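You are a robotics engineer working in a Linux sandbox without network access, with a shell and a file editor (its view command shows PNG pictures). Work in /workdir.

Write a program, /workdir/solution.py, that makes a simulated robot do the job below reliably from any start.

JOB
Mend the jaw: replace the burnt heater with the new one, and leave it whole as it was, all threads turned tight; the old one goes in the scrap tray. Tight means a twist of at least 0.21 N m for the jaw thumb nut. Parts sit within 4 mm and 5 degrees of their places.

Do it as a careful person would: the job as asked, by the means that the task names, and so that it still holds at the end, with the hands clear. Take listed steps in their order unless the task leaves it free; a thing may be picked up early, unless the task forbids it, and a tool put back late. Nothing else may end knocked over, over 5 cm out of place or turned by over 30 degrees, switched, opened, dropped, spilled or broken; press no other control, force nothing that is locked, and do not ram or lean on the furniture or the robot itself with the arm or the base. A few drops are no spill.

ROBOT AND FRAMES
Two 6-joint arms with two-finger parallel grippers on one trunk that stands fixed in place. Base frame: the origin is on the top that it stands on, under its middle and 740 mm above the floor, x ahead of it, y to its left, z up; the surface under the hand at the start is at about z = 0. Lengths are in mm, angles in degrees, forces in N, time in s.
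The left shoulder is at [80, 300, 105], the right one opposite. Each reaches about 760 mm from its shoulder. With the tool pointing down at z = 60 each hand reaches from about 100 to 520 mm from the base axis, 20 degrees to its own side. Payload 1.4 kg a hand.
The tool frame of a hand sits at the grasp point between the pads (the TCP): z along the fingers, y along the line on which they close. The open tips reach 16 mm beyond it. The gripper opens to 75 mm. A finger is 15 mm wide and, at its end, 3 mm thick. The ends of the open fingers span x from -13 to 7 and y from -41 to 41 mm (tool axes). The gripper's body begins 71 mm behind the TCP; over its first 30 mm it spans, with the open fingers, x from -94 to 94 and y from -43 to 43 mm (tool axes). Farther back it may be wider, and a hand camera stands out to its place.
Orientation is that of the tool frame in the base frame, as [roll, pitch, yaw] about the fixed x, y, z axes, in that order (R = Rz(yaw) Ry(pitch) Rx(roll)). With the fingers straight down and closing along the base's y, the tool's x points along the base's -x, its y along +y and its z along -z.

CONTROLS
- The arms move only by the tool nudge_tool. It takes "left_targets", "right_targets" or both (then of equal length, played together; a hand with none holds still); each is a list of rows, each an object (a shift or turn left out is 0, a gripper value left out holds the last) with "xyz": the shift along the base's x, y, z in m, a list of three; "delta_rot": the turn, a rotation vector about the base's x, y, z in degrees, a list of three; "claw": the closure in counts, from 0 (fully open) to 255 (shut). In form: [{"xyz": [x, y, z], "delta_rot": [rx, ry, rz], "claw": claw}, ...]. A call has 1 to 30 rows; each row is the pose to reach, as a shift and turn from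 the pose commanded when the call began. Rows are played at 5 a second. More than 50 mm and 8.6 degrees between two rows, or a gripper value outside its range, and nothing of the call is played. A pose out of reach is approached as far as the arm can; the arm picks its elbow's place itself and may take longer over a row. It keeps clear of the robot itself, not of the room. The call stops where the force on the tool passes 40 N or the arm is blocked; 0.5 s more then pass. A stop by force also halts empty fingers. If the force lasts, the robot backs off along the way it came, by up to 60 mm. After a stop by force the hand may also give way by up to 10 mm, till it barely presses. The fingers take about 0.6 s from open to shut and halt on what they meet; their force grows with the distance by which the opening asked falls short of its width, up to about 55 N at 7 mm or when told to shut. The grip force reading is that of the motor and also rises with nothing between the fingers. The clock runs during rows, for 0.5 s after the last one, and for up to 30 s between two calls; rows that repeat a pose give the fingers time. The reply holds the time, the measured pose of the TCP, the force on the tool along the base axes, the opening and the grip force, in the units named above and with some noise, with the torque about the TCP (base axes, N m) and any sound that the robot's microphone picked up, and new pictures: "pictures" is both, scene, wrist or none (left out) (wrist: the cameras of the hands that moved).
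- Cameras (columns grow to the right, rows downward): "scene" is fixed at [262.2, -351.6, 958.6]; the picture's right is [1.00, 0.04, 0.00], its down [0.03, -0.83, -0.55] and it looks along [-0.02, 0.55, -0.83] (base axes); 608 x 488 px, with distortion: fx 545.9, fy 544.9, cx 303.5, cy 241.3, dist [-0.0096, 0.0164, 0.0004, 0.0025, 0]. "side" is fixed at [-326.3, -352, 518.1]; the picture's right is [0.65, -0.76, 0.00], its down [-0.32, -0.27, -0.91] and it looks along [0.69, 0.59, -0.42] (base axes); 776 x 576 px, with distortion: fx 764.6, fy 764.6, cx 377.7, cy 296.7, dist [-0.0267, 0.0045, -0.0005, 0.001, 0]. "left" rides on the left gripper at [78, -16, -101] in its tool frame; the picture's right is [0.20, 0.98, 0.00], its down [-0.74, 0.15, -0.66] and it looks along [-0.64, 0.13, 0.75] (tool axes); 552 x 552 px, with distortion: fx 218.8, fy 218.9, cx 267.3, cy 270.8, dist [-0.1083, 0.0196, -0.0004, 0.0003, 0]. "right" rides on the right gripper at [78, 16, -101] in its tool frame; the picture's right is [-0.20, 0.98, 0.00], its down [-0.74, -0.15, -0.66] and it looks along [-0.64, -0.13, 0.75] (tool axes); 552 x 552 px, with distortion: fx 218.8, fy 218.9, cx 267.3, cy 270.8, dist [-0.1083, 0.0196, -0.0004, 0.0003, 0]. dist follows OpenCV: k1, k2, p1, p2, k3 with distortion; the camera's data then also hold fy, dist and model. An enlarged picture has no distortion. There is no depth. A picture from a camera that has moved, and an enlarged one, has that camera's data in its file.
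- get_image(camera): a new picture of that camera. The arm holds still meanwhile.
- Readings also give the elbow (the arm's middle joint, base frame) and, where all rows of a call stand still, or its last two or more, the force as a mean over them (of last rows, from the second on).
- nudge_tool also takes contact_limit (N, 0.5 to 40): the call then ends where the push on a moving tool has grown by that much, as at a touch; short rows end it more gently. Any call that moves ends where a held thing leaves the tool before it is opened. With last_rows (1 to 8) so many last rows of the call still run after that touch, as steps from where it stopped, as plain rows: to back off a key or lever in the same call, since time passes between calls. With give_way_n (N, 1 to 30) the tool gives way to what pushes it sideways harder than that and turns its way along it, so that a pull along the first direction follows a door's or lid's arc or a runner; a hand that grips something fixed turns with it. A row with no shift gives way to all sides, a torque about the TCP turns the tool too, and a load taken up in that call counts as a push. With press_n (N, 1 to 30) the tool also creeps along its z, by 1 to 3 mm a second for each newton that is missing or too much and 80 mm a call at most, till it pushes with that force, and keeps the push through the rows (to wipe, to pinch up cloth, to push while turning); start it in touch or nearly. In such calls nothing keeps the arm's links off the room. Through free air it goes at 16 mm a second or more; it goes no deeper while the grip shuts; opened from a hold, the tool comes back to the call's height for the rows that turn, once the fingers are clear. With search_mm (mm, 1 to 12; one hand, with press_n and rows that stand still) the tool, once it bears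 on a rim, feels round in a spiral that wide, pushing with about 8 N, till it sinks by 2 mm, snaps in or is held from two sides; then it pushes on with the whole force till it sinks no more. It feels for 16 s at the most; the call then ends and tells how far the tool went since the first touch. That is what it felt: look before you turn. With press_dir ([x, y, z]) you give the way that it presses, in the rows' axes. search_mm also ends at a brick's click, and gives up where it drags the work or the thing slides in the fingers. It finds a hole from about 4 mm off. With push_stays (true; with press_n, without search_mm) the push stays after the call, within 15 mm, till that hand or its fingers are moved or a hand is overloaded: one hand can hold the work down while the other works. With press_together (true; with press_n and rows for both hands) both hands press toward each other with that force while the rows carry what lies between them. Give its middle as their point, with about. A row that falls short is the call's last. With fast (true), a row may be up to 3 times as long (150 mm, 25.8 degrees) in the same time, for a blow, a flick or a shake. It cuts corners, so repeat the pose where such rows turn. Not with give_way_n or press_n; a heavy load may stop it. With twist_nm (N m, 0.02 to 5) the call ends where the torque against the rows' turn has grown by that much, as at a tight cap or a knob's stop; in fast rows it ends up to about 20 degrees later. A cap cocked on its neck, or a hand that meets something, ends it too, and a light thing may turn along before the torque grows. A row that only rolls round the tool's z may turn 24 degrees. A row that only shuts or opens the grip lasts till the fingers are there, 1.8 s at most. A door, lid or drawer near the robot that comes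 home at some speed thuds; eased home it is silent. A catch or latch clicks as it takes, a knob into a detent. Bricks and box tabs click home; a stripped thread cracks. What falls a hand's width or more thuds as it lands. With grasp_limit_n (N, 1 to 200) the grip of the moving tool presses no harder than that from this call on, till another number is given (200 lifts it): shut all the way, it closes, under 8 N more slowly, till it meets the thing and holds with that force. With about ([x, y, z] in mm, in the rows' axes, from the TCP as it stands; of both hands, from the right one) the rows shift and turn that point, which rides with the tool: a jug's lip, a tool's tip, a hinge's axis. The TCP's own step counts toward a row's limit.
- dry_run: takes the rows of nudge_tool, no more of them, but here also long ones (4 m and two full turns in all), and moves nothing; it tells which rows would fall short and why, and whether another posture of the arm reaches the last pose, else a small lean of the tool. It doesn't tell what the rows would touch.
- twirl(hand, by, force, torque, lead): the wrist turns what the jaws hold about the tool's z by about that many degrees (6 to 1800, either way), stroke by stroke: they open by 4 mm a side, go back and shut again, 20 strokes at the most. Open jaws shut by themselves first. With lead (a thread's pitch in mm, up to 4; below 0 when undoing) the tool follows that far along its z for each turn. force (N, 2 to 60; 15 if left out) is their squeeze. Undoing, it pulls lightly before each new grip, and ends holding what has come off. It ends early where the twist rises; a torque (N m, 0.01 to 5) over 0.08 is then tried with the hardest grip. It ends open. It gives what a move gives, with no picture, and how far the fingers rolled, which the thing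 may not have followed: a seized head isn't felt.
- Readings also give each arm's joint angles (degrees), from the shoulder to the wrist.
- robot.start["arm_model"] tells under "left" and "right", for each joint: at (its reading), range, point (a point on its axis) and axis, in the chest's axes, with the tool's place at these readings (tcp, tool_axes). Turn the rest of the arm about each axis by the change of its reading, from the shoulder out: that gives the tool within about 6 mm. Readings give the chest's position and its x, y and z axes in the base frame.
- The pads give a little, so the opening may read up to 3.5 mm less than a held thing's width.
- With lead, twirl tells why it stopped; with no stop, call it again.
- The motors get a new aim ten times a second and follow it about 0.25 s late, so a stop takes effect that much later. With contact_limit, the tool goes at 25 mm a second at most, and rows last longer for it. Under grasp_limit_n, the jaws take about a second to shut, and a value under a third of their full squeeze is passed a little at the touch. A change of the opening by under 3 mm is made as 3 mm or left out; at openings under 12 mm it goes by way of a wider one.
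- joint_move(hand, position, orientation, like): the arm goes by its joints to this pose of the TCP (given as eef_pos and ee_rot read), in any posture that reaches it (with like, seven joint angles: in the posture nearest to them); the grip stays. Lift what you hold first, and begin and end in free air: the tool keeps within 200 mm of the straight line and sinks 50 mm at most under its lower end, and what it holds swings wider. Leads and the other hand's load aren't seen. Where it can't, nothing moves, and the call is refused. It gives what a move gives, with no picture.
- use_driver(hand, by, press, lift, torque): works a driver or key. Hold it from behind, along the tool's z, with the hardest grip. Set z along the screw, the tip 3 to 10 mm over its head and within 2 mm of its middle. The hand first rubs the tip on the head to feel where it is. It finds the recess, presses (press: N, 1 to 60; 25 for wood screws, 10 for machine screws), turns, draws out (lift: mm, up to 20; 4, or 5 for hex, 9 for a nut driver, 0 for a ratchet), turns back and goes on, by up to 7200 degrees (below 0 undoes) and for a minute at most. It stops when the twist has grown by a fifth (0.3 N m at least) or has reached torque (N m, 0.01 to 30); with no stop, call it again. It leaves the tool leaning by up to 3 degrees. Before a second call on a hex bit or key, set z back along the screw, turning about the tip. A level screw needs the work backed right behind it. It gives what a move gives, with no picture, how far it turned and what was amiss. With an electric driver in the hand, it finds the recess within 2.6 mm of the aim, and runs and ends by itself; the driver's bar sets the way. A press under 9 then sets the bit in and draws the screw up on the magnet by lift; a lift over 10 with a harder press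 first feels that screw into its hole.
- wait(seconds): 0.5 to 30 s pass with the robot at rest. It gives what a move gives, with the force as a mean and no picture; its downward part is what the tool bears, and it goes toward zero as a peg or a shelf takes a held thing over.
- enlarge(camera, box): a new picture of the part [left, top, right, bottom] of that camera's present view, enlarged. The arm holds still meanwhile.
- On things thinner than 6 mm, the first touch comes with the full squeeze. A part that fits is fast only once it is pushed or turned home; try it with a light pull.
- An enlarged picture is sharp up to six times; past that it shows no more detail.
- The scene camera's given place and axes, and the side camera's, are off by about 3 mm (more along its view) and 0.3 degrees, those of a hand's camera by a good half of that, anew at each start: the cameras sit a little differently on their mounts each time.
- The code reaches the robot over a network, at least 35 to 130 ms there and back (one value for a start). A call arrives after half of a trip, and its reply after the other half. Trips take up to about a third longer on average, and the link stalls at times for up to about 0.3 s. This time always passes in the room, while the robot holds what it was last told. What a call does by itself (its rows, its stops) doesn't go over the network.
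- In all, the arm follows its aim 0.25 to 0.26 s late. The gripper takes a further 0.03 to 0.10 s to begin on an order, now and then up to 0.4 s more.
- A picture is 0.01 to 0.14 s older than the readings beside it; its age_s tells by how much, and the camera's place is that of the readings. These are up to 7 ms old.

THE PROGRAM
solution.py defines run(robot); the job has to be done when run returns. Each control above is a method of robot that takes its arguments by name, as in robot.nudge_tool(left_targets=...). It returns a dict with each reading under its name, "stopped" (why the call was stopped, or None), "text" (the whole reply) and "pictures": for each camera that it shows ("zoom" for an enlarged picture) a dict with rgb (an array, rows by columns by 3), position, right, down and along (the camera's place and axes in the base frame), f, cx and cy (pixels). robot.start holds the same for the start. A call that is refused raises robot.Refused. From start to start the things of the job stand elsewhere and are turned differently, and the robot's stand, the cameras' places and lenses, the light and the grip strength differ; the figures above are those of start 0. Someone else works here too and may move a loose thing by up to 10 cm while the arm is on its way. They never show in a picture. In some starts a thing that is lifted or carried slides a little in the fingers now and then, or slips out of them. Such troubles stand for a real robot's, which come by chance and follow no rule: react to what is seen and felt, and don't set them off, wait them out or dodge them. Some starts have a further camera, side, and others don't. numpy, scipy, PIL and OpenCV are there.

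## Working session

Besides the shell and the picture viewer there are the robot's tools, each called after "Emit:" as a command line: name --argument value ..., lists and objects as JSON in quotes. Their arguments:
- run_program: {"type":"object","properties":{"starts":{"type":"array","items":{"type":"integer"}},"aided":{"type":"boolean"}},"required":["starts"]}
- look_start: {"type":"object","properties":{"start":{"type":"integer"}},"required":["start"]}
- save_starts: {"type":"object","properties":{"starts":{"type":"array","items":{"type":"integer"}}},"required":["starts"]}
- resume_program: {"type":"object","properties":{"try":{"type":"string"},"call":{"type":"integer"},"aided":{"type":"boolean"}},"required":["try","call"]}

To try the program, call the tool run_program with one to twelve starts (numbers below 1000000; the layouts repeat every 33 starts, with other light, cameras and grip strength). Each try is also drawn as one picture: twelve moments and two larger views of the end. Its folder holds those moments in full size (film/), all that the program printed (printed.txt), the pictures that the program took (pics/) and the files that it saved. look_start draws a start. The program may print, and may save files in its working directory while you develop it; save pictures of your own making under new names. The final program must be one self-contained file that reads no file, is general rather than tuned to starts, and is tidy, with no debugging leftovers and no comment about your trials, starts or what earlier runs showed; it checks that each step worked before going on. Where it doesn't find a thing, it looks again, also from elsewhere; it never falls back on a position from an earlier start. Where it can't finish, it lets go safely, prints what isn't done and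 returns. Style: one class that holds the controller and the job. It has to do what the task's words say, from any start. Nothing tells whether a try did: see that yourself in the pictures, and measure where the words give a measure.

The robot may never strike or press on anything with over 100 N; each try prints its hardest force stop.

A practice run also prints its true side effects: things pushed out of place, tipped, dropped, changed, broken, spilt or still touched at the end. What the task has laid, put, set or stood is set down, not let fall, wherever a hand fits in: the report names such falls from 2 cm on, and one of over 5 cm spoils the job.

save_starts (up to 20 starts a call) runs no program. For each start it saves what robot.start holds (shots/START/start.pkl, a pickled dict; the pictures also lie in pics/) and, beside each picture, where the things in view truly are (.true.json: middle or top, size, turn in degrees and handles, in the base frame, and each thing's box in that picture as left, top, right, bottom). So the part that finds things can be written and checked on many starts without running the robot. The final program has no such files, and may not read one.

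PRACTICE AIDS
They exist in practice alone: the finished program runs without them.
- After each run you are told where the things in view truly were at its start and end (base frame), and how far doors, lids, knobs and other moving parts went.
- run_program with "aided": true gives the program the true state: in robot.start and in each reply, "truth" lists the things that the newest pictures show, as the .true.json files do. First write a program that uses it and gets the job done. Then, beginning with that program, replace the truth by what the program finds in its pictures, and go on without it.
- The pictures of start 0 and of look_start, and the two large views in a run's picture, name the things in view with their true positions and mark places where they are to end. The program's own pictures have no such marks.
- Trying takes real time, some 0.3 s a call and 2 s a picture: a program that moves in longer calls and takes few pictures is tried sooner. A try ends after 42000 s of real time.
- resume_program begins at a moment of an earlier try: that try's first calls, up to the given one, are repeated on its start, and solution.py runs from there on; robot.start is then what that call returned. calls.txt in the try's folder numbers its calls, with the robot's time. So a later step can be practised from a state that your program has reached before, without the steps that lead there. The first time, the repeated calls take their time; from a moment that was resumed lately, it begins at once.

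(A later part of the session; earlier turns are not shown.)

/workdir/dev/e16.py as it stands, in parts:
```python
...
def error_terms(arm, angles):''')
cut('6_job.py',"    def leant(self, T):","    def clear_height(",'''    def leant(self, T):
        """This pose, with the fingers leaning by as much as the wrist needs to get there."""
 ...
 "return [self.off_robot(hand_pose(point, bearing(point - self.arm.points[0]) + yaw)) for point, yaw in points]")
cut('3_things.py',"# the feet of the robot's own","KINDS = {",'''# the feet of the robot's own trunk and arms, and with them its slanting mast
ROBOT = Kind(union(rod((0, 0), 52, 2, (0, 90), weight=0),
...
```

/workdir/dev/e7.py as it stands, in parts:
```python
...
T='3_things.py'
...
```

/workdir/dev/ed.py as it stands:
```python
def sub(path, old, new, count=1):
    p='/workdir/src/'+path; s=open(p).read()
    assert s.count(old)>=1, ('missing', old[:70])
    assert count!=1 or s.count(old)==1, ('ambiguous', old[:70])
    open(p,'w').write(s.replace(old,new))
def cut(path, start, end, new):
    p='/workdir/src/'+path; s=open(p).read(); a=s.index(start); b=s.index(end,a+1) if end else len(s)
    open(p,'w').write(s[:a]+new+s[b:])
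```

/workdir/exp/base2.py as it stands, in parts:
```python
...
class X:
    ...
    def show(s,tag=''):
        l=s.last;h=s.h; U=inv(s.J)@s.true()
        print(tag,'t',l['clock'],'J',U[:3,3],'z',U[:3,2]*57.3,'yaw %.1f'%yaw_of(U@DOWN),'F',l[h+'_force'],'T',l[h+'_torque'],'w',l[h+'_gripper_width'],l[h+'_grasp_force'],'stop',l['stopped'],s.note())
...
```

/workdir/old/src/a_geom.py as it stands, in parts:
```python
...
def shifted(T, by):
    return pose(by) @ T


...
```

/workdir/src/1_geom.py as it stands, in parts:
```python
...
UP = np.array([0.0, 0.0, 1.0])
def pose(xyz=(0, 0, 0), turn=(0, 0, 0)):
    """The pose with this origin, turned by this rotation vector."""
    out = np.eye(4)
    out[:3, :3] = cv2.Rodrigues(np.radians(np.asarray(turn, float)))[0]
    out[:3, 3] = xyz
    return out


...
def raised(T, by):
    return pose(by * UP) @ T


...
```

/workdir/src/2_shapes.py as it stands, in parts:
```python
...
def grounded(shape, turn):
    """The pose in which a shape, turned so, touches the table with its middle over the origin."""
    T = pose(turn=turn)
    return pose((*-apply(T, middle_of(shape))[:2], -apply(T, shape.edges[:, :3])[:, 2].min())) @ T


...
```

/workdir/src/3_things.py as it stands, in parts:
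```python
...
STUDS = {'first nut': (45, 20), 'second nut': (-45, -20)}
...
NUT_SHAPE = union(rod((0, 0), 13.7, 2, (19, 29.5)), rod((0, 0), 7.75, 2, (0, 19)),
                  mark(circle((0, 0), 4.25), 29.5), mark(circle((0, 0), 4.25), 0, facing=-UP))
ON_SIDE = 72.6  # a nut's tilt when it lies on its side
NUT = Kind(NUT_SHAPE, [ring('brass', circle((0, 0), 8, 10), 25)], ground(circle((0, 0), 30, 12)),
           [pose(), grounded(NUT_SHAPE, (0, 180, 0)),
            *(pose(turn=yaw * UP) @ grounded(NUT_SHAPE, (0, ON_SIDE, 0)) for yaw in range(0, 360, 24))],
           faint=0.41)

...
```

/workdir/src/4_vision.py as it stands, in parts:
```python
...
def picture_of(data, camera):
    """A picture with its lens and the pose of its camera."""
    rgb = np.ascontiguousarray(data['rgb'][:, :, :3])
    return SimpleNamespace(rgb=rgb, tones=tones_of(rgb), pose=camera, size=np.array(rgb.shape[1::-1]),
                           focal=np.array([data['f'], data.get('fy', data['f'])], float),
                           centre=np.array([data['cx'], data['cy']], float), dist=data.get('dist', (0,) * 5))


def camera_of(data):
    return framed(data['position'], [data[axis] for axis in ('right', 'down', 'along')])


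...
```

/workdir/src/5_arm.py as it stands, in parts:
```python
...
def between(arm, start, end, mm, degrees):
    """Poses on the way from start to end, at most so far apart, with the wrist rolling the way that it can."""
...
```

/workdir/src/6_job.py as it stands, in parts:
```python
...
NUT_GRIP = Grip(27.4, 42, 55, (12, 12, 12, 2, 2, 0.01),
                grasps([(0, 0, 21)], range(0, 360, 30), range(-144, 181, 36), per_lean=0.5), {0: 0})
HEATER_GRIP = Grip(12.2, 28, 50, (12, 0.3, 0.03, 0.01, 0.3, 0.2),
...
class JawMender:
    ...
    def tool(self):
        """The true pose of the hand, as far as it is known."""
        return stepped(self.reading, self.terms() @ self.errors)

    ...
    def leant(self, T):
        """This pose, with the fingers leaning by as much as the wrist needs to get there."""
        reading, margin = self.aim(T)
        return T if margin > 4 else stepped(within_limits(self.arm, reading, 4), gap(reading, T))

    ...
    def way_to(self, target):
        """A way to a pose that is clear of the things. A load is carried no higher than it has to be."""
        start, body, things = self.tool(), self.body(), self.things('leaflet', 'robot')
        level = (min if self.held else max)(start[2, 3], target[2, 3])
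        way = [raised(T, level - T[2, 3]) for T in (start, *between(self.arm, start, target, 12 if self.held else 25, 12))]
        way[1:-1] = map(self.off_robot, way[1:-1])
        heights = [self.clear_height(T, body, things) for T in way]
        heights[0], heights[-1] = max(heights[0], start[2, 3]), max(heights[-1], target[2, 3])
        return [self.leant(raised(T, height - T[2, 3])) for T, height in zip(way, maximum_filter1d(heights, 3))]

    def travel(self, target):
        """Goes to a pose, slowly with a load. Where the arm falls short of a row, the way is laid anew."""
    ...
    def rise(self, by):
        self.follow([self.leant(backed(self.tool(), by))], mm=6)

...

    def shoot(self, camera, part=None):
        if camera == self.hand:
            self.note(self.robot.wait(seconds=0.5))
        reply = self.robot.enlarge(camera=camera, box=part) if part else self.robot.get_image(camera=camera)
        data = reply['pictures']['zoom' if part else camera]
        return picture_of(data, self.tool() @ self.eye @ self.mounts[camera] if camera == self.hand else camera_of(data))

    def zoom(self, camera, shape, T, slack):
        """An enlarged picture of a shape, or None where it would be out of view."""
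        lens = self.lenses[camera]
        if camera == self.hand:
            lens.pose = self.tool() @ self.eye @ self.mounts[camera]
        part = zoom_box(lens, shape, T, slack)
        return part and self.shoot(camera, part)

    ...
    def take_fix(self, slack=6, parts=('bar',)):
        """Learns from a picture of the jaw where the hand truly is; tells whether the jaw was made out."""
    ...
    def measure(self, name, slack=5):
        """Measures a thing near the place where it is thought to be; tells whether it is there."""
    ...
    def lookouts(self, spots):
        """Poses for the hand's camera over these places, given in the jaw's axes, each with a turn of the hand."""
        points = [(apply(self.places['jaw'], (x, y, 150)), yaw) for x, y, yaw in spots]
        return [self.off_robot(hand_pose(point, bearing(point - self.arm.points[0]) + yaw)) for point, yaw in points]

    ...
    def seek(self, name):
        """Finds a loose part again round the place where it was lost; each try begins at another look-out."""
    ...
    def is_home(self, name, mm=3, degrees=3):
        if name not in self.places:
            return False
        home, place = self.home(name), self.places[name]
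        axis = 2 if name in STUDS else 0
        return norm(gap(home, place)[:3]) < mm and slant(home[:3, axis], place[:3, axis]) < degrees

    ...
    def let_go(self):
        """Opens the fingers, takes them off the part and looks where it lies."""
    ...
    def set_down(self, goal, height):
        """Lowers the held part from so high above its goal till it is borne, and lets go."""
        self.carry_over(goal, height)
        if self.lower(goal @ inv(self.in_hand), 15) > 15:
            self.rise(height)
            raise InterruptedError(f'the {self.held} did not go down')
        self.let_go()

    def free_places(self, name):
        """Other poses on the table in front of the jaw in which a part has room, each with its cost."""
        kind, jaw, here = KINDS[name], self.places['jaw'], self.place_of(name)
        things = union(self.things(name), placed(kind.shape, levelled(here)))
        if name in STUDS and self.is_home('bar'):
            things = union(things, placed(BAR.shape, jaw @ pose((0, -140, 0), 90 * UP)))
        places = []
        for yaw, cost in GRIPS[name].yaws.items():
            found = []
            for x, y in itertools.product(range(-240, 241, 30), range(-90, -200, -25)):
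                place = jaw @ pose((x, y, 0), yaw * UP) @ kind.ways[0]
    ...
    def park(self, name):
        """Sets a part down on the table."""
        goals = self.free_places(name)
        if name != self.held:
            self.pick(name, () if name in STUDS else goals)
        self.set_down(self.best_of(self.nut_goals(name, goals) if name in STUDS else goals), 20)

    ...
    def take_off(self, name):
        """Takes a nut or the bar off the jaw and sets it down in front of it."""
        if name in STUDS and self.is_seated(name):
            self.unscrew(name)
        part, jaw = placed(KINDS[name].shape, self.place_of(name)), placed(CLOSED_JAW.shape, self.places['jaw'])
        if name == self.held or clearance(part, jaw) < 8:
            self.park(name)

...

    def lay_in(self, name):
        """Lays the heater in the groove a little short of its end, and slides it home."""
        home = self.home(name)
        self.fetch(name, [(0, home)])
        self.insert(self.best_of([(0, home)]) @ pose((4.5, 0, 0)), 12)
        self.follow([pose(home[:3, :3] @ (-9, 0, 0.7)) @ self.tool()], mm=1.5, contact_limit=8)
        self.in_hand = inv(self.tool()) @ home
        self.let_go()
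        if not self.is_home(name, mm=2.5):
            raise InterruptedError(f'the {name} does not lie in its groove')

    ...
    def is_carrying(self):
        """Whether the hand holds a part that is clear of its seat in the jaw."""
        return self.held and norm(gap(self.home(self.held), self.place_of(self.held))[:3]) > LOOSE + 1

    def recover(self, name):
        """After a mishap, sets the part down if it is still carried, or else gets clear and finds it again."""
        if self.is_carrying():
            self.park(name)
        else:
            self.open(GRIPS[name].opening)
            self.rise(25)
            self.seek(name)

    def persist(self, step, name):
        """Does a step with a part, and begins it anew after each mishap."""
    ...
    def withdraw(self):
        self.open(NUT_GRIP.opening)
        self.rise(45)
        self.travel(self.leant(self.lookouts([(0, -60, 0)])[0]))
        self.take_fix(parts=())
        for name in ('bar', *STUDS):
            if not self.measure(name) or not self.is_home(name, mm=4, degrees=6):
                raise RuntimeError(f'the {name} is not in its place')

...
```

```bash
cd /workdir && cp -r src old/src_031 && cd dev && cat > e17.py <<'E'
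from ed import *
sub('3_things.py','''ON_SIDE = 72.6  # a nut's tilt when it lies on its side
''','''ON_SIDE, PROPPED = 72.6, 95  # a nut's tilt on its side, and with its neck on the edge of a plate
''')
sub('3_things.py','''            *(pose(turn=yaw * UP) @ grounded(NUT_SHAPE, (0, ON_SIDE, 0)) for yaw in range(0, 360, 24))],
           faint=0.41)''','''            *(pose(turn=yaw * UP) @ grounded(NUT_SHAPE, (0, tilt, 0))
              for tilt in (ON_SIDE, PROPPED) for yaw in range(0, 360, 24))], faint=0.38)''')
sub('6_job.py','range(-144, 181, 36)','range(-162, 181, 18)')
sub('6_job.py','''        self.let_go()
        if not self.is_home(name, mm=2.5):
            raise InterruptedError(f'the {name} does not lie in its groove')

    def close(self, name):
        """Lowers the bar over its studs onto the heater."""
''','''        self.let_go()
        if not (self.is_home(name, mm=2.5) and self.is_in_groove(name)):
            raise InterruptedError(f'the {name} does not lie in its groove')

    def close(self, name):
        """Lowers the bar over its studs onto the heater, which a mishap may have shifted."""
        if self.tries:
            self.take_off(name)
            if not self.is_in_groove('new heater'):
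                self.seek('new heater')
                self.persist(self.lay_in, 'new heater')
''')
sub('6_job.py','''    def lay_in(self, name):''','''    def stand_back(self):
        """Takes the hand to where it sees the jaw from in front."""
        self.travel(self.leant(self.lookouts([(0, -60, 0)])[0]))
        self.take_fix(parts=())

    def is_in_groove(self, name):
        """Whether the heater is in its place as seen from the side, where both of its ends show."""
        self.stand_back()
        return self.measure(name, 30) and self.is_home(name)

    def lay_in(self, name):''')
sub('6_job.py','''        self.travel(self.leant(self.lookouts([(0, -60, 0)])[0]))
        self.take_fix(parts=())
        for name in ('bar', *STUDS):''','''        self.stand_back()
        for name in ('bar', *STUDS):''')
sub('6_job.py','''        if self.is_carrying():
            self.park(name)
        else:''','''        if self.is_carrying():
            self.rise(12)
            self.measure(name, 12)
            self.park(name)
        else:''')
sub('6_job.py','''        way = [raised(T, level - T[2, 3]) for T in (start, *between(self.arm, start, target, 12 if self.held else 25, 12))]
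''','''        line = between(self.arm, start, target, 12 if self.held else 25, 12)
        way = [raised(T, level - T[2, 3]) for T in (start, *line)]
''')
sub('6_job.py','''        return picture_of(data, self.tool() @ self.eye @ self.mounts[camera] if camera == self.hand else camera_of(data))
''','''        return picture_of(data, self.hand_camera() if camera == self.hand else camera_of(data))
''')
sub('6_job.py','''            lens.pose = self.tool() @ self.eye @ self.mounts[camera]
''','''            lens.pose = self.hand_camera()
''')
sub('6_job.py','''    def shoot(self, camera, part=None):
''','''    def hand_camera(self):
        return self.tool() @ self.eye @ self.mounts[self.hand]

    def shoot(self, camera, part=None):
''')
E
python3 e17.py && cat t_nut.py && timeout 550 python3 t_nut.py 2 1 | tail -30
```

```text
from lib import *
from t_grasp import job_of
import collections
def settle_nut(T):
    """the pose in which a nut released at T comes to rest"""
    tilt=slant(T[:3,2]); mid=apply(T,middle_of(NUT_SHAPE)); yaw=bearing(T[:,2]) if 1<tilt<179 else bearing(T[:,0])
    rest=0 if tilt<20 else 180 if tilt>150 else ON_SIDE
    return pose((*mid[:2],0),yaw*UP)@grounded(NUT_SHAPE,(0,rest,0))
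def simulate(j,name,T,verbose=False):
    j.places[name]=T; j.held=None; hist=[]
    for k in range(8):
        level=slant(j.places[name][:3,2])<8
        try: g=j.choose_grasp(name,())
        except InterruptedError: return 'nograsp',hist
        hist.append(round(slant(-g[:3,2])))
        if level and slant(-g[:3,2])<8: return k,hist
        hand=j.places[name]@g
        j.tool=lambda: hand
        j.held,j.in_hand=name,centred(inv(g)); j.places.pop(name)
        got=[]; j.set_down=lambda goal,h: got.append(goal)
        try: j.park(name)
        except InterruptedError: j.held=None; j.places[name]=T; return 'nogoal',hist
        j.held=None; j.places[name]=settle_nut(got[0]); del j.tool
        P=j.places[name]; hist.append((round(slant(got[0][:3,2])),round(wrap(bearing(P[:,2])-outward(j.arm,P))),round(norm((P[:3,3]-j.arm.points[0])[:2])),round(norm((P-hand)[:2,3]))))
    return 'loop',hist
if __name__=='__main__':
    rng=np.random.default_rng(int(sys.argv[1])); tally=collections.Counter(); t0=time.time()
    runs=['027_start27','027_start28','027_start29','027_start30','027_start31','027_start32','027_start33','027_start35','027_start36','027_start37','027_start38','027_start39']
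    for run in runs*int(sys.argv[2]):
        j=job_of(run,7); name='first nut'; jaw=j.places['jaw']
        for n in range(4):
            while True:
                x,y=rng.uniform(-220,220),rng.uniform(-220,80); tilt=rng.choice([ON_SIDE,180,180])
                T=jaw@pose((x,y,0),rng.uniform(0,360)*UP)@grounded(NUT_SHAPE,(0,tilt,0))
                if clearance(placed(NUT_SHAPE,T),j.things(name))>0: break
            t=time.time(); r,h=simulate(j,name,T); tally[r]+=1; vars(j).pop('tool',None)
            if not isinstance(r,int) or r>2: print(run[4:],f'J({x:.0f},{y:.0f}) tilt {tilt} rel {wrap(bearing(T[:,2])-outward(j.arm,T)):.0f} dist {norm((T[:3,3]-j.arm.points[0])[:2]):.0f} room {clearance(placed(NUT_SHAPE,T),j.things(name)):.0f}',r,h[:9],f'{time.time()-t:.1f}s',flush=True)
    print(tally,time.time()-t0)
start30 J(2,61) tilt 180.0 rel 94 dist 366 room 3 4 [162, (180, -60, 194, 173), 144, (108, -95, 163, 53), 54, (73, -124, 202, 87), 36, (0, 47, 187, 50), 0] 13.5s
start31 J(-171,-203) tilt 72.6 rel -90 dist 76 room 10 nograsp [] 0.2s
start32 J(129,-204) tilt 180.0 rel -111 dist 75 room 6 nograsp [] 0.5s
start36 J(-152,-65) tilt 180.0 rel 75 dist 268 room 1 3 [144, (108, -65, 163, 110), 54, (73, -123, 226, 52), 36, (0, -64, 170, 48), 0] 16.7s
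Counter({2: 35, 1: 9, 'nograsp': 2, 4: 1, 3: 1}) 295.5580348968506
```

```bash
cd /workdir && rm -f runs/02[0-8]_*/fits.pkl runs/031_*/fits.pkl && ./mk all
```

```text
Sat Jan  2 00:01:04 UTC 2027
```

Emit:
run_program --starts '[40,41,42,43,44,45,46,47,48,50,51,52]'

```text
start 40: the program ran to its end; ended at 943 s after 732 calls; force stops 0; side effects: none; picture: runs/032_start40/film.png
truly, at the start (base frame, mm): new heater middle [520.0, -323.0, 26.0], turned 45.0 degrees; clamp bar middle [357.0, -138.0, 65.0], turned -45.0 degrees; jaw thumb nut middle [311.0, -120.0, 79.0], turned -45.0 degrees; jaw thumb nut middle [403.0, -156.0, 79.0], turned -45.0 degrees; burnt heater middle [375.0, -156.0, 50.0], turned 56.0 degrees; scrap tray top [159.0, 46.0, 4.0], turned -43.0 degrees; leaflet middle [497.0, 16.0, 133.0], turned -34.0 degrees; scrap tray middle [159.0, 46.0, 18.0], turned -43.0 degrees
truly, at the end (base frame, mm): new heater middle [375.0, -156.0, 50.0], turned 45.0 degrees; clamp bar middle [358.0, -138.0, 65.0], turned -45.0 degrees; jaw thumb nut middle [311.0, -120.0, 79.0], turned 81.0 degrees; jaw thumb nut middle [403.0, -156.0, 79.0], turned 89.0 degrees; burnt heater middle [157.0, 46.0, 12.0], turned 36.0 degrees; scrap tray top [159.0, 46.0, 4.0], turned -43.0 degrees; leaflet middle [497.0, 16.0, 133.0], turned -34.0 degrees; scrap tray middle [159.0, 46.0, 18.0], turned -43.0 degrees
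leaflet foot 96.0
first nut: twist 0.03 N m
first nut: twist 0.44 N m
second nut: twist 0.46 N m
The jaw is mended.
all done
calls 732 pics 224 clock 943.1 real 1192

start 41: the program ran to its end; ended at 1135 s after 812 calls; force stops 0; side effects: none; picture: runs/032_start41/film.png
truly, at the start (base frame, mm): new heater middle [172.0, 45.0, 26.0], turned -45.0 degrees; clamp bar middle [357.0, 209.0, 65.0], turned -135.0 degrees; jaw thumb nut middle [375.0, 255.0, 79.0], turned -135.0 degrees; jaw thumb nut middle [339.0, 163.0, 79.0], turned -135.0 degrees; burnt heater middle [339.0, 190.0, 50.0], turned -34.0 degrees; scrap tray top [541.0, 407.0, 4.0], turned -133.0 degrees; scrap tray middle [541.0, 407.0, 18.0], turned -133.0 degrees; leaflet middle [560.0, 34.0, 133.0], turned -130.0 degrees
truly, at the end (base frame, mm): new heater middle [338.0, 189.0, 50.0], turned -45.0 degrees; clamp bar middle [357.0, 209.0, 65.0], turned -135.0 degrees; jaw thumb nut middle [375.0, 255.0, 79.0], turned 143.0 degrees; jaw thumb nut middle [339.0, 163.0, 79.0], turned -9.0 degrees; burnt heater middle [548.0, 403.0, 12.0], turned 139.0 degrees; scrap tray top [541.0, 407.0, 4.0], turned -133.0 degrees; leaflet middle [560.0, 34.0, 133.0], turned -130.0 degrees; scrap tray middle [541.0, 407.0, 18.0], turned -133.0 degrees
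leaflet foot 156.00000000000006
the second nut slipped from the fingers
first nut: twist 0.06 N m
first nut: twist 0.03 N m
first nut: twist 0.52 N m
the second nut slipped from the fingers
the second nut is not where it was put
second nut: twist 0.07 N m
second nut: twist 0.51 N m
The jaw is mended.
all done
calls 812 pics 219 clock 1135.2 real 1388

start 42: the program ran to its end; ended at 918 s after 726 calls; force stops 0; side effects: none; picture: runs/032_start42/film.png
truly, at the start (base frame, mm): new heater middle [556.0, -359.0, 26.0], turned 45.0 degrees; clamp bar middle [392.0, -173.0, 65.0], turned -45.0 degrees; jaw thumb nut middle [346.0, -156.0, 79.0], turned -45.0 degrees; jaw thumb nut middle [438.0, -191.0, 79.0], turned -45.0 degrees; burnt heater middle [411.0, -192.0, 50.0], turned 56.0 degrees; scrap tray top [194.0, 11.0, 4.0], turned -43.0 degrees; leaflet middle [580.0, -120.0, 133.0], turned -44.0 degrees; scrap tray middle [194.0, 11.0, 18.0], turned -43.0 degrees
truly, at the end (base frame, mm): new heater middle [410.0, -191.0, 50.0], turned 45.0 degrees; clamp bar middle [392.0, -174.0, 65.0], turned -45.0 degrees; jaw thumb nut middle [346.0, -156.0, 79.0], turned 81.0 degrees; jaw thumb nut middle [438.0, -191.0, 79.0], turned 95.0 degrees; burnt heater middle [190.0, 5.0, 12.0], turned 45.0 degrees; scrap tray top [194.0, 11.0, 4.0], turned -43.0 degrees; leaflet middle [580.0, -120.0, 133.0], turned -44.0 degrees; scrap tray middle [194.0, 11.0, 18.0], turned -43.0 degrees
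leaflet foot 80.0
first nut: twist 0.04 N m
first nut: twist 0.44 N m
second nut: twist 0.04 N m
second nut: twist 0.48 N m
The jaw is mended.
all done
calls 726 pics 191 clock 917.7 real 1102

start 43: the program ran to its end; ended at 2324 s after 1210 calls; force stops 0; side effects: none; picture: runs/032_start43/film.png
truly, at the start (base frame, mm): new heater middle [520.0, -323.0, 26.0], turned 45.0 degrees; clamp bar middle [357.0, -138.0, 65.0], turned -45.0 degrees; jaw thumb nut middle [311.0, -120.0, 79.0], turned -45.0 degrees; jaw thumb nut middle [403.0, -156.0, 79.0], turned -45.0 degrees; burnt heater middle [375.0, -156.0, 50.0], turned 56.0 degrees; scrap tray top [159.0, 46.0, 4.0], turned -43.0 degrees; leaflet middle [614.0, -22.0, 133.0], turned -49.0 degrees; scrap tray middle [159.0, 46.0, 18.0], turned -43.0 degrees
truly, at the end (base frame, mm): new heater middle [375.0, -156.0, 50.0], turned 45.0 degrees; clamp bar middle [357.0, -138.0, 65.0], turned -45.0 degrees; jaw thumb nut middle [311.0, -120.0, 79.0], turned 78.0 degrees; jaw thumb nut middle [403.0, -156.0, 79.0], turned -95.0 degrees; burnt heater middle [156.0, 42.0, 12.0], turned 44.0 degrees; scrap tray top [159.0, 46.0, 4.0], turned -43.0 degrees; scrap tray middle [159.0, 46.0, 18.0], turned -43.0 degrees; leaflet middle [614.0, -22.0, 133.0], turned -49.0 degrees
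leaflet foot 160.00000000000003
the first nut slipped from the fingers
the first nut is not where it was put
the first nut slipped from the fingers
the fingers met something above the first nut
the fingers met something above the first nut
first nut: twist 0.04 N m
first nut: twist 0.06 N m
first nut: twist 0.42 N m
second nut: twist 0.44 N m
The jaw is mended.
all done
calls 1210 pics 462 clock 2323.9 real 3029

start 44: the program ran to its end; ended at 956 s after 712 calls; force stops 0; side effects: none; picture: runs/032_start44/film.png
truly, at the start (base frame, mm): new heater middle [520.0, -323.0, 26.0], turned 45.0 degrees; clamp bar middle [357.0, -138.0, 65.0], turned -45.0 degrees; jaw thumb nut middle [311.0, -120.0, 79.0], turned -45.0 degrees; jaw thumb nut middle [403.0, -156.0, 79.0], turned -45.0 degrees; burnt heater middle [375.0, -156.0, 50.0], turned 56.0 degrees; scrap tray top [159.0, 46.0, 4.0], turned -43.0 degrees; leaflet middle [566.0, 11.0, 133.0], turned -46.0 degrees; scrap tray middle [159.0, 46.0, 18.0], turned -43.0 degrees
truly, at the end (base frame, mm): new heater middle [375.0, -155.0, 50.0], turned 45.0 degrees; clamp bar middle [357.0, -138.0, 65.0], turned -45.0 degrees; jaw thumb nut middle [311.0, -120.0, 79.0], turned 77.0 degrees; jaw thumb nut middle [403.0, -156.0, 79.0], turned 89.0 degrees; burnt heater middle [159.0, 42.0, 12.0], turned 43.0 degrees; scrap tray top [159.0, 46.0, 4.0], turned -43.0 degrees; scrap tray middle [159.0, 46.0, 18.0], turned -43.0 degrees; leaflet middle [566.0, 11.0, 133.0], turned -46.0 degrees
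leaflet foot 151.99999999999997
first nut: twist 0.07 N m
first nut: twist 0.06 N m
first nut: twist 0.51 N m
second nut: twist 0.06 N m
second nut: twist 0.51 N m
The jaw is mended.
all done
calls 712 pics 201 clock 956.0 real 1195

start 45: the program ran to its end; ended at 1001 s after 740 calls; force stops 0; side effects: none; picture: runs/032_start45/film.png
truly, at the start (base frame, mm): new heater middle [556.0, -429.0, 26.0], turned 45.0 degrees; clamp bar middle [392.0, -244.0, 65.0], turned -45.0 degrees; jaw thumb nut middle [346.0, -226.0, 79.0], turned -45.0 degrees; jaw thumb nut middle [438.0, -262.0, 79.0], turned -45.0 degrees; burnt heater middle [411.0, -262.0, 50.0], turned 56.0 degrees; scrap tray top [194.0, -60.0, 4.0], turned -43.0 degrees; leaflet middle [618.0, -116.0, 133.0], turned -41.0 degrees; scrap tray middle [194.0, -60.0, 18.0], turned -43.0 degrees
truly, at the end (base frame, mm): new heater middle [410.0, -262.0, 50.0], turned 45.0 degrees; clamp bar middle [392.0, -243.0, 65.0], turned -45.0 degrees; jaw thumb nut middle [346.0, -226.0, 79.0], turned 78.0 degrees; jaw thumb nut middle [438.0, -262.0, 79.0], turned 85.0 degrees; burnt heater middle [190.0, -65.0, 12.0], turned 49.0 degrees; scrap tray top [194.0, -61.0, 4.0], turned -43.0 degrees; scrap tray middle [194.0, -61.0, 18.0], turned -43.0 degrees; leaflet middle [618.0, -116.0, 133.0], turned -41.0 degrees
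leaflet foot 140.0
first nut: twist 0.04 N m
first nut: twist 0.04 N m
first nut: twist 0.48 N m
second nut: twist 0.06 N m
second nut: twist 0.06 N m
second nut: twist 0.46 N m
The jaw is mended.
all done
calls 740 pics 205 clock 1000.6 real 1207

start 46: the program ran to its end; ended at 933 s after 744 calls; force stops 0; side effects: none; picture: runs/032_start46/film.png
truly, at the start (base frame, mm): new heater middle [172.0, 45.0, 26.0], turned -45.0 degrees; clamp bar middle [357.0, 209.0, 65.0], turned -135.0 degrees; jaw thumb nut middle [375.0, 255.0, 79.0], turned -135.0 degrees; jaw thumb nut middle [339.0, 163.0, 79.0], turned -135.0 degrees; burnt heater middle [339.0, 190.0, 50.0], turned -34.0 degrees; scrap tray top [541.0, 407.0, 4.0], turned -133.0 degrees; scrap tray middle [541.0, 407.0, 18.0], turned -133.0 degrees; leaflet middle [531.0, 8.0, 133.0], turned -131.0 degrees
truly, at the end (base frame, mm): new heater middle [339.0, 190.0, 50.0], turned -45.0 degrees; clamp bar middle [357.0, 208.0, 65.0], turned -135.0 degrees; jaw thumb nut middle [375.0, 255.0, 79.0], turned -12.0 degrees; jaw thumb nut middle [339.0, 163.0, 79.0], turned 1.0 degrees; burnt heater middle [544.0, 409.0, 12.0], turned 140.0 degrees; scrap tray top [539.0, 410.0, 4.0], turned -132.0 degrees; scrap tray middle [539.0, 410.0, 18.0], turned -132.0 degrees; leaflet middle [531.0, 8.0, 133.0], turned -131.0 degrees
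leaflet foot 155.99999999999997
first nut: twist 0.01 N m
first nut: twist 0.37 N m
second nut: twist 0.02 N m
second nut: twist 0.45 N m
The jaw is mended.
all done
calls 744 pics 208 clock 932.5 real 1167

start 47: the program ran to its end; ended at 1021 s after 771 calls; force stops 0; side effects: none; picture: runs/032_start47/film.png
truly, at the start (base frame, mm): new heater middle [520.0, -323.0, 26.0], turned 45.0 degrees; clamp bar middle [357.0, -138.0, 65.0], turned -45.0 degrees; jaw thumb nut middle [311.0, -120.0, 79.0], turned -45.0 degrees; jaw thumb nut middle [403.0, -156.0, 79.0], turned -45.0 degrees; burnt heater middle [375.0, -156.0, 50.0], turned 56.0 degrees; scrap tray top [159.0, 46.0, 4.0], turned -43.0 degrees; leaflet middle [438.0, 43.0, 133.0], turned -48.0 degrees; scrap tray middle [159.0, 46.0, 18.0], turned -43.0 degrees
truly, at the end (base frame, mm): new heater middle [375.0, -156.0, 50.0], turned 45.0 degrees; clamp bar middle [358.0, -138.0, 65.0], turned -45.0 degrees; jaw thumb nut middle [311.0, -120.0, 79.0], turned 75.0 degrees; jaw thumb nut middle [403.0, -156.0, 79.0], turned 85.0 degrees; burnt heater middle [158.0, 46.0, 12.0], turned 43.0 degrees; scrap tray top [159.0, 46.0, 4.0], turned -43.0 degrees; leaflet middle [438.0, 43.0, 133.0], turned -48.0 degrees; scrap tray middle [159.0, 46.0, 18.0], turned -43.0 degrees
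leaflet foot 79.99999999999997
first nut: twist 0.06 N m
first nut: twist 0.42 N m
second nut: twist 0.04 N m
second nut: twist 0.47 N m
The jaw is mended.
all done
calls 771 pics 248 clock 1020.7 real 1284

start 48: the program ran to its end; ended at 893 s after 708 calls; force stops 0; side effects: none; picture: runs/032_start48/film.png
truly, at the start (base frame, mm): new heater middle [520.0, -323.0, 26.0], turned 45.0 degrees; clamp bar middle [357.0, -138.0, 65.0], turned -45.0 degrees; jaw thumb nut middle [311.0, -120.0, 79.0], turned -45.0 degrees; jaw thumb nut middle [403.0, -156.0, 79.0], turned -45.0 degrees; burnt heater middle [375.0, -156.0, 50.0], turned 56.0 degrees; scrap tray top [159.0, 46.0, 4.0], turned -43.0 degrees; leaflet middle [572.0, -13.0, 133.0], turned -27.0 degrees; scrap tray middle [159.0, 46.0, 18.0], turned -43.0 degrees
truly, at the end (base frame, mm): new heater middle [375.0, -156.0, 50.0], turned 45.0 degrees; clamp bar middle [357.0, -137.0, 65.0], turned -45.0 degrees; jaw thumb nut middle [311.0, -120.0, 79.0], turned 78.0 degrees; jaw thumb nut middle [403.0, -156.0, 79.0], turned 89.0 degrees; burnt heater middle [161.0, 50.0, 12.0], turned -130.0 degrees; scrap tray top [159.0, 46.0, 4.0], turned -43.0 degrees; leaflet middle [572.0, -13.0, 133.0], turned -27.0 degrees; scrap tray middle [159.0, 46.0, 18.0], turned -43.0 degrees
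leaflet foot 96.00000000000003
first nut: twist 0.02 N m
first nut: twist 0.04 N m
first nut: twist 0.48 N m
second nut: twist 0.04 N m
second nut: twist 0.45 N m
The jaw is mended.
all done
calls 708 pics 200 clock 893.3 real 1110

start 50: the program ran to its end; ended at 1044 s after 766 calls; force stops 0; side effects: none; picture: runs/032_start50/film.png
truly, at the start (base frame, mm): new heater middle [556.0, -359.0, 26.0], turned 45.0 degrees; clamp bar middle [392.0, -173.0, 65.0], turned -45.0 degrees; jaw thumb nut middle [346.0, -156.0, 79.0], turned -45.0 degrees; jaw thumb nut middle [438.0, -191.0, 79.0], turned -45.0 degrees; burnt heater middle [411.0, -192.0, 50.0], turned 56.0 degrees; scrap tray top [194.0, 11.0, 4.0], turned -43.0 degrees; leaflet middle [607.0, 9.0, 133.0], turned -52.0 degrees; scrap tray middle [194.0, 11.0, 18.0], turned -43.0 degrees
truly, at the end (base frame, mm): new heater middle [410.0, -191.0, 50.0], turned 45.0 degrees; clamp bar middle [393.0, -173.0, 65.0], turned -45.0 degrees; jaw thumb nut middle [346.0, -156.0, 79.0], turned -67.0 degrees; jaw thumb nut middle [438.0, -191.0, 79.0], turned 53.0 degrees; burnt heater middle [195.0, 7.0, 12.0], turned 44.0 degrees; scrap tray top [195.0, 11.0, 4.0], turned -43.0 degrees; scrap tray middle [195.0, 11.0, 18.0], turned -43.0 degrees; leaflet middle [607.0, 9.0, 133.0], turned -52.0 degrees
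leaflet foot 167.99999999999997
the first nut slipped from the fingers
the first nut is not where it was put
first nut: twist 0.04 N m
first nut: twist 0.05 N m
first nut: twist 0.48 N m
second nut: twist 0.43 N m
The jaw is mended.
all done
calls 766 pics 197 clock 1043.7 real 1251

start 51: the program ran to its end; ended at 3340 s after 1463 calls; force stops 0; side effects: none; picture: runs/032_start51/film.png
truly, at the start (base frame, mm): new heater middle [485.0, -288.0, 26.0], turned 45.0 degrees; clamp bar middle [322.0, -103.0, 65.0], turned -45.0 degrees; jaw thumb nut middle [276.0, -85.0, 79.0], turned -45.0 degrees; jaw thumb nut middle [368.0, -120.0, 79.0], turned -45.0 degrees; burnt heater middle [340.0, -121.0, 50.0], turned 56.0 degrees; scrap tray top [124.0, 81.0, 4.0], turned -43.0 degrees; leaflet middle [558.0, 1.0, 133.0], turned -41.0 degrees; scrap tray middle [124.0, 81.0, 18.0], turned -43.0 degrees
truly, at the end (base frame, mm): new heater middle [339.0, -120.0, 50.0], turned 45.0 degrees; clamp bar middle [322.0, -103.0, 65.0], turned -45.0 degrees; jaw thumb nut middle [193.0, -103.0, 15.0], turned 92.0 degrees; jaw thumb nut middle [236.0, -233.0, 15.0], turned -133.0 degrees; burnt heater middle [124.0, 81.0, 12.0], turned 38.0 degrees; scrap tray top [124.0, 81.0, 4.0], turned -43.0 degrees; scrap tray middle [124.0, 81.0, 18.0], turned -43.0 degrees; leaflet middle [558.0, 1.0, 133.0], turned -41.0 degrees
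leaflet foot 128.00000000000003
the bar slipped from the fingers
the first nut slipped from the fingers
the first nut slipped from the fingers
the fingers met something above the first nut
the fingers met something above the first nut
the fingers met something above the first nut
the first nut is not where it was
the fingers met something above the first nut
the first nut is not where it was
the first nut is not where it was
the first nut is not where it was
The jaw is not mended: too many mishaps with the first nut.
Not done: screw on (first nut)
Not done: screw on (second nut)
all done
calls 1463 pics 751 clock 3340.3 real 4684

start 52: the program ran to its end; ended at 866 s after 670 calls; force stops 0; side effects: none; picture: runs/032_start52/film.png
truly, at the start (base frame, mm): new heater middle [520.0, -323.0, 26.0], turned 45.0 degrees; clamp bar middle [357.0, -138.0, 65.0], turned -45.0 degrees; jaw thumb nut middle [311.0, -120.0, 79.0], turned -45.0 degrees; jaw thumb nut middle [403.0, -156.0, 79.0], turned -45.0 degrees; burnt heater middle [375.0, -156.0, 50.0], turned 56.0 degrees; scrap tray top [159.0, 46.0, 4.0], turned -43.0 degrees; scrap tray middle [159.0, 46.0, 18.0], turned -43.0 degrees; leaflet middle [521.0, 45.0, 133.0], turned -65.0 degrees
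truly, at the end (base frame, mm): new heater middle [375.0, -156.0, 50.0], turned 45.0 degrees; clamp bar middle [358.0, -138.0, 65.0], turned -45.0 degrees; jaw thumb nut middle [311.0, -120.0, 79.0], turned 76.0 degrees; jaw thumb nut middle [403.0, -156.0, 79.0], turned 84.0 degrees; burnt heater middle [163.0, 51.0, 12.0], turned -130.0 degrees; scrap tray top [159.0, 46.0, 4.0], turned -43.0 degrees; leaflet middle [521.0, 45.0, 133.0], turned -65.0 degrees; scrap tray middle [159.0, 46.0, 18.0], turned -43.0 degrees
leaflet foot 91.99999999999997
first nut: twist 0.04 N m
first nut: twist 0.49 N m
second nut: twist 0.42 N m
The jaw is mended.
all done
calls 670 pics 168 clock 866.2 real 994
```

```bash
cd /workdir && awk '/^== /{on=($2==7)} on' runs/032_start51/trace.txt | grep -v "rows \[\|^ > travel\|^ > hold_over\|  fix True\|^ > choose\|^ > best\|way z\|scan \|cand False\|picture " | cut -c1-210 | head -130
```

```text
== 7 persist screw_on first nut
 > fetch first nut
 > pick first nut
 < grasp [ -0.   0.  30.   0. 180.   0.] lean 0.0 0.0s
  measure first nut True [fit 137 sup 0.64 len 177 d [-0.79  0.5  -1.63  0.23  0.5   0.87]] like 0.90 shows 1.00 J [  90.24 -114.24   -2.17    0.6     0.37  146.72] 
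  measure first nut True [fit 138 sup 0.63 len 181 d [ 0.32 -0.62 -0.06  0.02 -0.08  0.26]] like 1.00 shows 1.00 J [  90.9  -114.45   -2.24    0.57    0.26  146.97] 
 > lower 0
 < short -0.11
 > insert 7
PRINT the first nut slipped from the fingers
 > recover first nut
 > seek first nut
 > find first nut 320
     cand True fit 140 sup 0.60 len 206 like 0.90 shows 1.00 J[  64. -134.   13.] yaw -145 slant 72
     rank 0.55
 < found J[  64. -134.   13.] yaw -145 slant 72
 > fetch first nut
 > pick first nut
 < grasp [ -8.56   0.    23.78 145.62  -0.   105.8 ] lean 72.0 0.1s
  measure first nut True [fit 141 sup 0.64 len 192 d [-0.81  0.19 -1.22 -0.01  0.74  0.09]] like 1.00 shows 1.00 J [  75.97 -125.56    6.47   86.9    27.15 -121.29] 
  measure first nut True [fit 142 sup 0.63 len 190 d [-0.25  0.48  0.15 -0.29  0.    0.34]] like 1.00 shows 1.00 J [  75.45 -125.39    6.62   86.79   27.08 -120.85] 
 > lower 0
 < short 1.21
PRINT the first nut slipped from the fingers
 > recover first nut
 > seek first nut
 > find first nut 320
     cand True fit 144 sup 0.56 len 232 like 1.00 shows 1.00 J[  31. -153.   14.] yaw -134 slant 180
     rank 0.51
 < found J[  31. -153.   14.] yaw -134 slant 180
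 > fetch first nut
 > pick first nut
 < grasp [ -0.    -5.29  13.72 -28.19  28.19  86.76] lean 144.0 0.4s
  measure first nut True [fit 145 sup 0.76 len 176 d [-3.5   1.17 -4.16 -0.09  1.57  0.15]] like 1.00 shows 1.00 J [  28.12 -154.72   25.06   69.99 -164.11    1.18] 
  measure first nut True [fit 146 sup 0.82 len 198 d [-0.15  0.39 -0.54  0.07 -0.24 -0.2 ]] like 1.00 shows 1.00 J [  27.74 -154.54   24.52   69.78 -164.42    0.94] 
 > lower 0
 < short 6.58
PRINT the fingers met something above the first nut
 > recover first nut
 > seek first nut
 > find first nut 320
     cand True fit 148 sup 0.51 len 227 like 1.00 shows 1.00 J[  32. -153.   14.] yaw -133 slant 180
     rank 0.36
     cand True fit 151 sup 0.54 len 224 like 1.00 shows 1.00 J[  32. -153.   14.] yaw -45 slant 180
     rank 0.21
     cand True fit 153 sup 0.52 len 227 like 1.00 shows 1.00 J[  32. -153.   14.] yaw -137 slant 180
     rank 0.17
     cand True fit 154 sup 0.62 len 157 like 1.00 shows 1.00 J[  31. -152.   14.] yaw -106 slant 180
     rank 0.45
 < found J[  31. -152.   14.] yaw -106 slant 180
 > fetch first nut
 > pick first nut
 < grasp [ -0.    -5.29  13.72 -28.19  28.19  86.76] lean 144.0 0.6s
  measure first nut True [fit 155 sup 0.81 len 196 d [-3.12 -1.39 -4.14 -0.17  1.01 -0.53]] like 1.00 shows 1.00 J [  29.59 -154.67   25.21  107.09 -143.17    0.79] 
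  measure first nut True [fit 156 sup 0.83 len 195 d [ 0.5  -0.39  0.77 -0.01 -0.14  0.24]] like 1.00 shows 1.00 J [  30.21 -154.6    25.98  107.47 -143.06    0.78] 
 > lower 0
 < short 5.58
PRINT the fingers met something above the first nut
 > recover first nut
 > seek first nut
 > find first nut 320
     cand True fit 158 sup 0.51 len 227 like 1.00 shows 1.00 J[  32. -153.   14.] yaw -129 slant 180
     rank 0.26
     cand True fit 161 sup 0.52 len 224 like 1.00 shows 1.00 J[  32. -153.   14.] yaw -45 slant 180
     rank 0.10
     cand True fit 163 sup 0.52 len 226 like 1.00 shows 1.00 J[  32. -153.   14.] yaw -136 slant 180
     rank 0.07
     cand True fit 164 sup 0.63 len 156 like 1.00 shows 1.00 J[  31. -152.   14.] yaw -106 slant 180
     rank 0.36
     cand True fit 165 sup 0.60 len 159 like 1.00 shows 1.00 J[  31. -151.   14.] yaw 2 slant 180
     rank 0.18
     cand True fit 166 sup 0.49 len 132 like 1.00 shows 1.00 J[-80. -73.  41.] yaw 125 slant 6
     rank 0.31
     cand True fit 168 sup 0.64 len 159 like 1.00 shows 1.00 J[  31. -152.   14.] yaw -132 slant 180
     rank 0.20
     cand True fit 169 sup 0.63 len 159 like 1.00 shows 1.00 J[  31. -152.   14.] yaw -41 slant 180
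     rank 0.18
     cand True fit 170 sup 0.60 len 219 like 1.00 shows 1.00 J[  33. -155.   14.] yaw -104 slant 180
     rank 0.35
     cand True fit 171 sup 0.60 len 221 like 1.00 shows 1.00 J[  33. -155.   14.] yaw 26 slant 180
     rank 0.18
     cand True fit 173 sup 0.61 len 221 like 1.00 shows 1.00 J[  33. -155.   14.] yaw -26 slant 180
     rank 0.16
     cand True fit 174 sup 0.60 len 221 like 1.00 shows 1.00 J[  33. -155.   14.] yaw -38 slant 180
     rank 0.14
     cand True fit 177 sup 0.57 len 232 like 1.00 shows 1.00 J[  31. -153.   14.] yaw -141 slant 180
     rank 0.33
     cand True fit 181 sup 0.56 len 233 like 1.00 shows 1.00 J[  31. -153.   13.] yaw -27 slant 180
     rank 0.10
     cand True fit 182 sup 0.55 len 228 like 1.00 shows 1.00 J[  31. -153.   13.] yaw -78 slant 180
     rank 0.09
     cand True fit 183 sup 0.64 len 157 like 1.00 shows 1.00 J[  31. -152.   14.] yaw -107 slant 180
     rank 0.37
     cand True fit 184 sup 0.61 len 157 like 1.00 shows 1.00 J[  31. -151.   14.] yaw -0 slant 180
     rank 0.20
     cand True fit 185 sup 0.51 len 132 like 1.00 shows 1.00 J[-80. -73.  40.] yaw 124 slant 6
     rank 0.32
     cand True fit 187 sup 0.64 len 159 like 1.00 shows 1.00 J[  31. -152.   14.] yaw -132 slant 180
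     rank 0.20
     cand True fit 188 sup 0.62 len 159 like 1.00 shows 1.00 J[  31. -152.   14.] yaw -43 slant 180
     rank 0.17
     cand True fit 196 sup 0.56 len 228 like 1.00 shows 1.00 J[  32. -153.   14.] yaw -116 slant 180
     rank 0.32
     cand True fit 197 sup 0.61 len 118 like 1.00 shows 0.52 J[-97. -84.  45.] yaw 46 slant 99
     rank 0.31
     cand True fit 199 sup 0.56 len 226 like 1.00 shows 1.00 J[  32. -153.   14.] yaw -140 slant 180
     rank 0.13
     cand True fit 200 sup 0.55 len 229 like 1.00 shows 1.00 J[  32. -153.   14.] yaw -51 slant 180
     rank 0.09
     cand True fit 201 sup 0.57 len 224 like 1.00 shows 1.00 J[  32. -153.   14.] yaw -78 slant 180
     rank 0.10
     cand True fit 202 sup 0.64 len 159 like 1.00 shows 1.00 J[  31. -152.   14.] yaw -105 slant 180
     rank 0.37
     cand True fit 203 sup 0.61 len 157 like 1.00 shows 1.00 J[  31. -152.   14.] yaw -28 slant 180
     rank 0.19
     cand True fit 204 sup 0.50 len 132 like 1.00 shows 1.00 J[-80. -73.  40.] yaw 109 slant 6
     rank 0.32
     cand True fit 206 sup 0.64 len 159 like 1.00 shows 1.00 J[  31. -152.   14.] yaw -134 slant 180
     rank 0.21
     cand True fit 207 sup 0.63 len 159 like 1.00 shows 1.00 J[  31. -152.   14.] yaw -42 slant 180
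     rank 0.17
     cand True fit 208 sup 0.57 len 221 like 1.00 shows 1.00 J[  33. -155.   14.] yaw -105 slant 180
     rank 0.32
     cand True fit 209 sup 0.50 len 126 like 1.00 shows 0.79 J[-74. -98.  41.] yaw 162 slant 1
     rank 0.29
     cand True fit 210 sup 0.55 len 218 like 1.00 shows 1.00 J[  33. -155.   14.] yaw -47 slant 180
     rank 0.14
     cand True fit 212 sup 0.58 len 219 like 1.00 shows 1.00 J[  33. -155.   14.] yaw -26 slant 180
     rank 0.13
     cand True fit 213 sup 0.56 len 221 like 1.00 shows 1.00 J[  33. -155.   14.] yaw -36 slant 180
```

```bash
cd /workdir && awk '/^== /{on=($2==7)} on' runs/032_start43/trace.txt | grep -v "rows \[\|^ > travel\|^ > hold_over\|  fix True\|^ > choose\|^ > best\|way z\|scan \|cand False\|picture " | cut -c1-210 | head -90
```

```text
== 7 persist screw_on first nut
 > fetch first nut
 > pick first nut
 < grasp [ -0.   0.  30.   0. 180.   0.] lean 0.0 0.0s
  measure first nut True [fit 108 sup 0.63 len 177 d [-0.57  1.29 -0.97  0.25  0.49 -0.64]] like 1.00 shows 1.00 J [118.73 -90.71  -1.25   0.16   0.4  135.12] 
  measure first nut True [fit 109 sup 0.61 len 179 d [ 0.11 -0.4  -0.24 -0.01  0.02 -0.84]] like 1.00 shows 1.00 J [119.09 -90.92  -1.49   0.16   0.43 134.28] 
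 > lower 0
 < short 0.75
 > insert 7
PRINT the first nut slipped from the fingers
 > recover first nut
 > seek first nut
 > find first nut 320
     cand True fit 111 sup 0.55 len 231 like 1.00 shows 1.00 J[  73. -114.   14.] yaw -137 slant 180
     rank 0.50
 < found J[  73. -114.   14.] yaw -137 slant 180
 > fetch first nut
 > pick first nut
 < grasp [ -0.    -5.29  13.72 -28.19 -28.19 -86.76] lean 144.0 0.2s
  measure first nut True [fit 112 sup 0.61 len 229 d [-2.09  1.51 -0.13  2.58  0.07  0.04]] like 0.90 shows 1.00 J [  70.61 -114.73   29.16   66.2  -166.04   -3.46] 
  measure first nut True [fit 113 sup 0.65 len 215 d [-0.25 -0.9   0.65 -0.72 -0.07 -0.4 ]] like 0.90 shows 1.00 J [  71.07 -115.55   29.82   65.76 -166.62   -2.48] 
 > lower 0
 < short 0.11
 > park first nut
 < goal J[ 180. -190.   17.] yaw 116 slant 108
 > set_down 20
  measure first nut False [fit 114 sup 0.59 len 179 d [ 0.47  0.66 -2.46 -0.44  0.17 -0.03]] like 0.60 shows 0.94 J [ 172.4  -175.39   41.44   59.98   95.65  -43.02] in hand [-12.25   0.    -8.07]
  measure first nut False [fit 115 sup 0.59 len 179 d [ 0.48  0.67 -2.62 -0.38  0.14 -0.02]] like 0.60 shows 0.94 J [ 172.4  -175.39   41.44   59.98   95.65  -43.02] in hand [-12.25   0.    -8.07]
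 > lower 15
 < short 4.03
 > let_go
  measure first nut False [fit 116 sup 0.27 len 207 d [ 0.53  3.09  1.64 -0.2  -0.2   3.45]] like 0.20 shows 1.00 J [ 175.22 -180.97   25.38   57.41   92.8   -44.17] 
PRINT the first nut is not where it was put
 > recover first nut
 > seek first nut
 > find first nut 320
     cand True fit 118 sup 0.61 len 191 like 1.00 shows 1.00 J[ 180. -182.   14.] yaw -62 slant 73
     rank 0.56
 < found J[ 180. -182.   14.] yaw -62 slant 73
 > fetch first nut
 > pick first nut
 < grasp [ -5.29   0.    28.28   0.   144.     0.  ] lean 36.000000000000014 0.0s
  measure first nut True [fit 119 sup 0.55 len 184 d [-1.36  2.4   0.04  0.41 -0.14 -0.04]] like 0.90 shows 1.00 J [ 170.67 -168.09    9.72   39.22   65.32  -53.08] 
  measure first nut True [fit 120 sup 0.61 len 185 d [-0.41  0.3  -2.14 -2.62  0.91  0.25]] like 1.00 shows 1.00 J [ 170.17 -168.17    7.58   37.51   62.98  -53.62] 
 > lower 0
 < short 0.98
 > park first nut
 < goal J[ 240. -190.   16.] yaw -38 slant 0
 > set_down 20
  measure first nut False [fit 121 sup 0.06 len 162 d [ 5.91  1.23 -0.11 -1.56 -0.83 -0.01]] like 0.40 shows 0.92 J [ 239.78 -189.6    20.48    0.03   -0.03  -38.66] in hand [12.49  0.   26.71]
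  measure first nut False [fit 122 sup 0.13 len 72 d [ 6.64 -6.21 13.01 -0.07 -0.15 -0.  ]] like 0.00 shows 0.48 J [ 239.78 -189.6    20.48    0.03   -0.03  -38.66] in hand [12.49  0.   26.71]
 > lower 15
PRINT the first nut slipped from the fingers
 > recover first nut
 > seek first nut
 > find first nut 320
     cand True fit 124 sup 0.47 len 203 like 0.70 shows 1.00 J[261. -69.  15.] yaw -21 slant 95
     rank 0.39
     cand True fit 125 sup 0.47 len 204 like 0.70 shows 1.00 J[261. -70.  16.] yaw -22 slant 95
     rank 0.26
     cand True fit 126 sup 0.47 len 200 like 0.70 shows 1.00 J[261. -70.  15.] yaw -21 slant 95
     rank 0.25
     cand True fit 128 sup 0.49 len 200 like 0.70 shows 1.00 J[261. -70.  15.] yaw -21 slant 95
     rank 0.22
     cand True fit 130 sup 0.48 len 140 like 0.90 shows 0.98 J[258. -60.  15.] yaw -15 slant 95
     rank 0.34
     cand True fit 132 sup 0.58 len 149 like 1.00 shows 1.00 J[255. -55.  21.] yaw -38 slant 91
     rank 0.35
     cand True fit 132 sup 0.48 len 141 like 0.90 shows 0.99 J[258. -60.  15.] yaw -14 slant 95
     rank 0.25
     cand True fit 133 sup 0.48 len 141 like 0.90 shows 0.98 J[258. -60.  15.] yaw -15 slant 95
     rank 0.23
     cand True fit 136 sup 0.50 len 163 like 0.90 shows 1.00 J[259. -70.  15.] yaw -21 slant 95
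     rank 0.40
     cand True fit 137 sup 0.50 len 163 like 0.90 shows 1.00 J[259. -70.  15.] yaw -21 slant 95
     rank 0.33
     cand True fit 140 sup 0.50 len 163 like 0.90 shows 1.00 J[259. -70.  15.] yaw -21 slant 95
     rank 0.26
  fix False  change [0. 0. 0. 0. 0. 0.]
     cand True fit 147 sup 0.55 len 117 like 1.00 shows 0.51 J[ 358. -188.   15.] yaw 48 slant 96
     rank 0.17
     cand True fit 148 sup 0.48 len 140 like 0.90 shows 0.98 J[258. -60.  15.] yaw -15 slant 95
     rank 0.34
     cand True fit 152 sup 0.57 len 149 like 1.00 shows 1.00 J[255. -55.  21.] yaw -28 slant 92
     rank 0.35
     cand True fit 152 sup 0.47 len 141 like 0.90 shows 0.99 J[258. -60.  15.] yaw -14 slant 95
     rank 0.24
     cand True fit 154 sup 0.50 len 163 like 0.90 shows 1.00 J[259. -70.  15.] yaw -21 slant 95
     rank 0.39
     cand True fit 155 sup 0.50 len 163 like 0.90 shows 1.00 J[259. -70.  15.] yaw -21 slant 95
```

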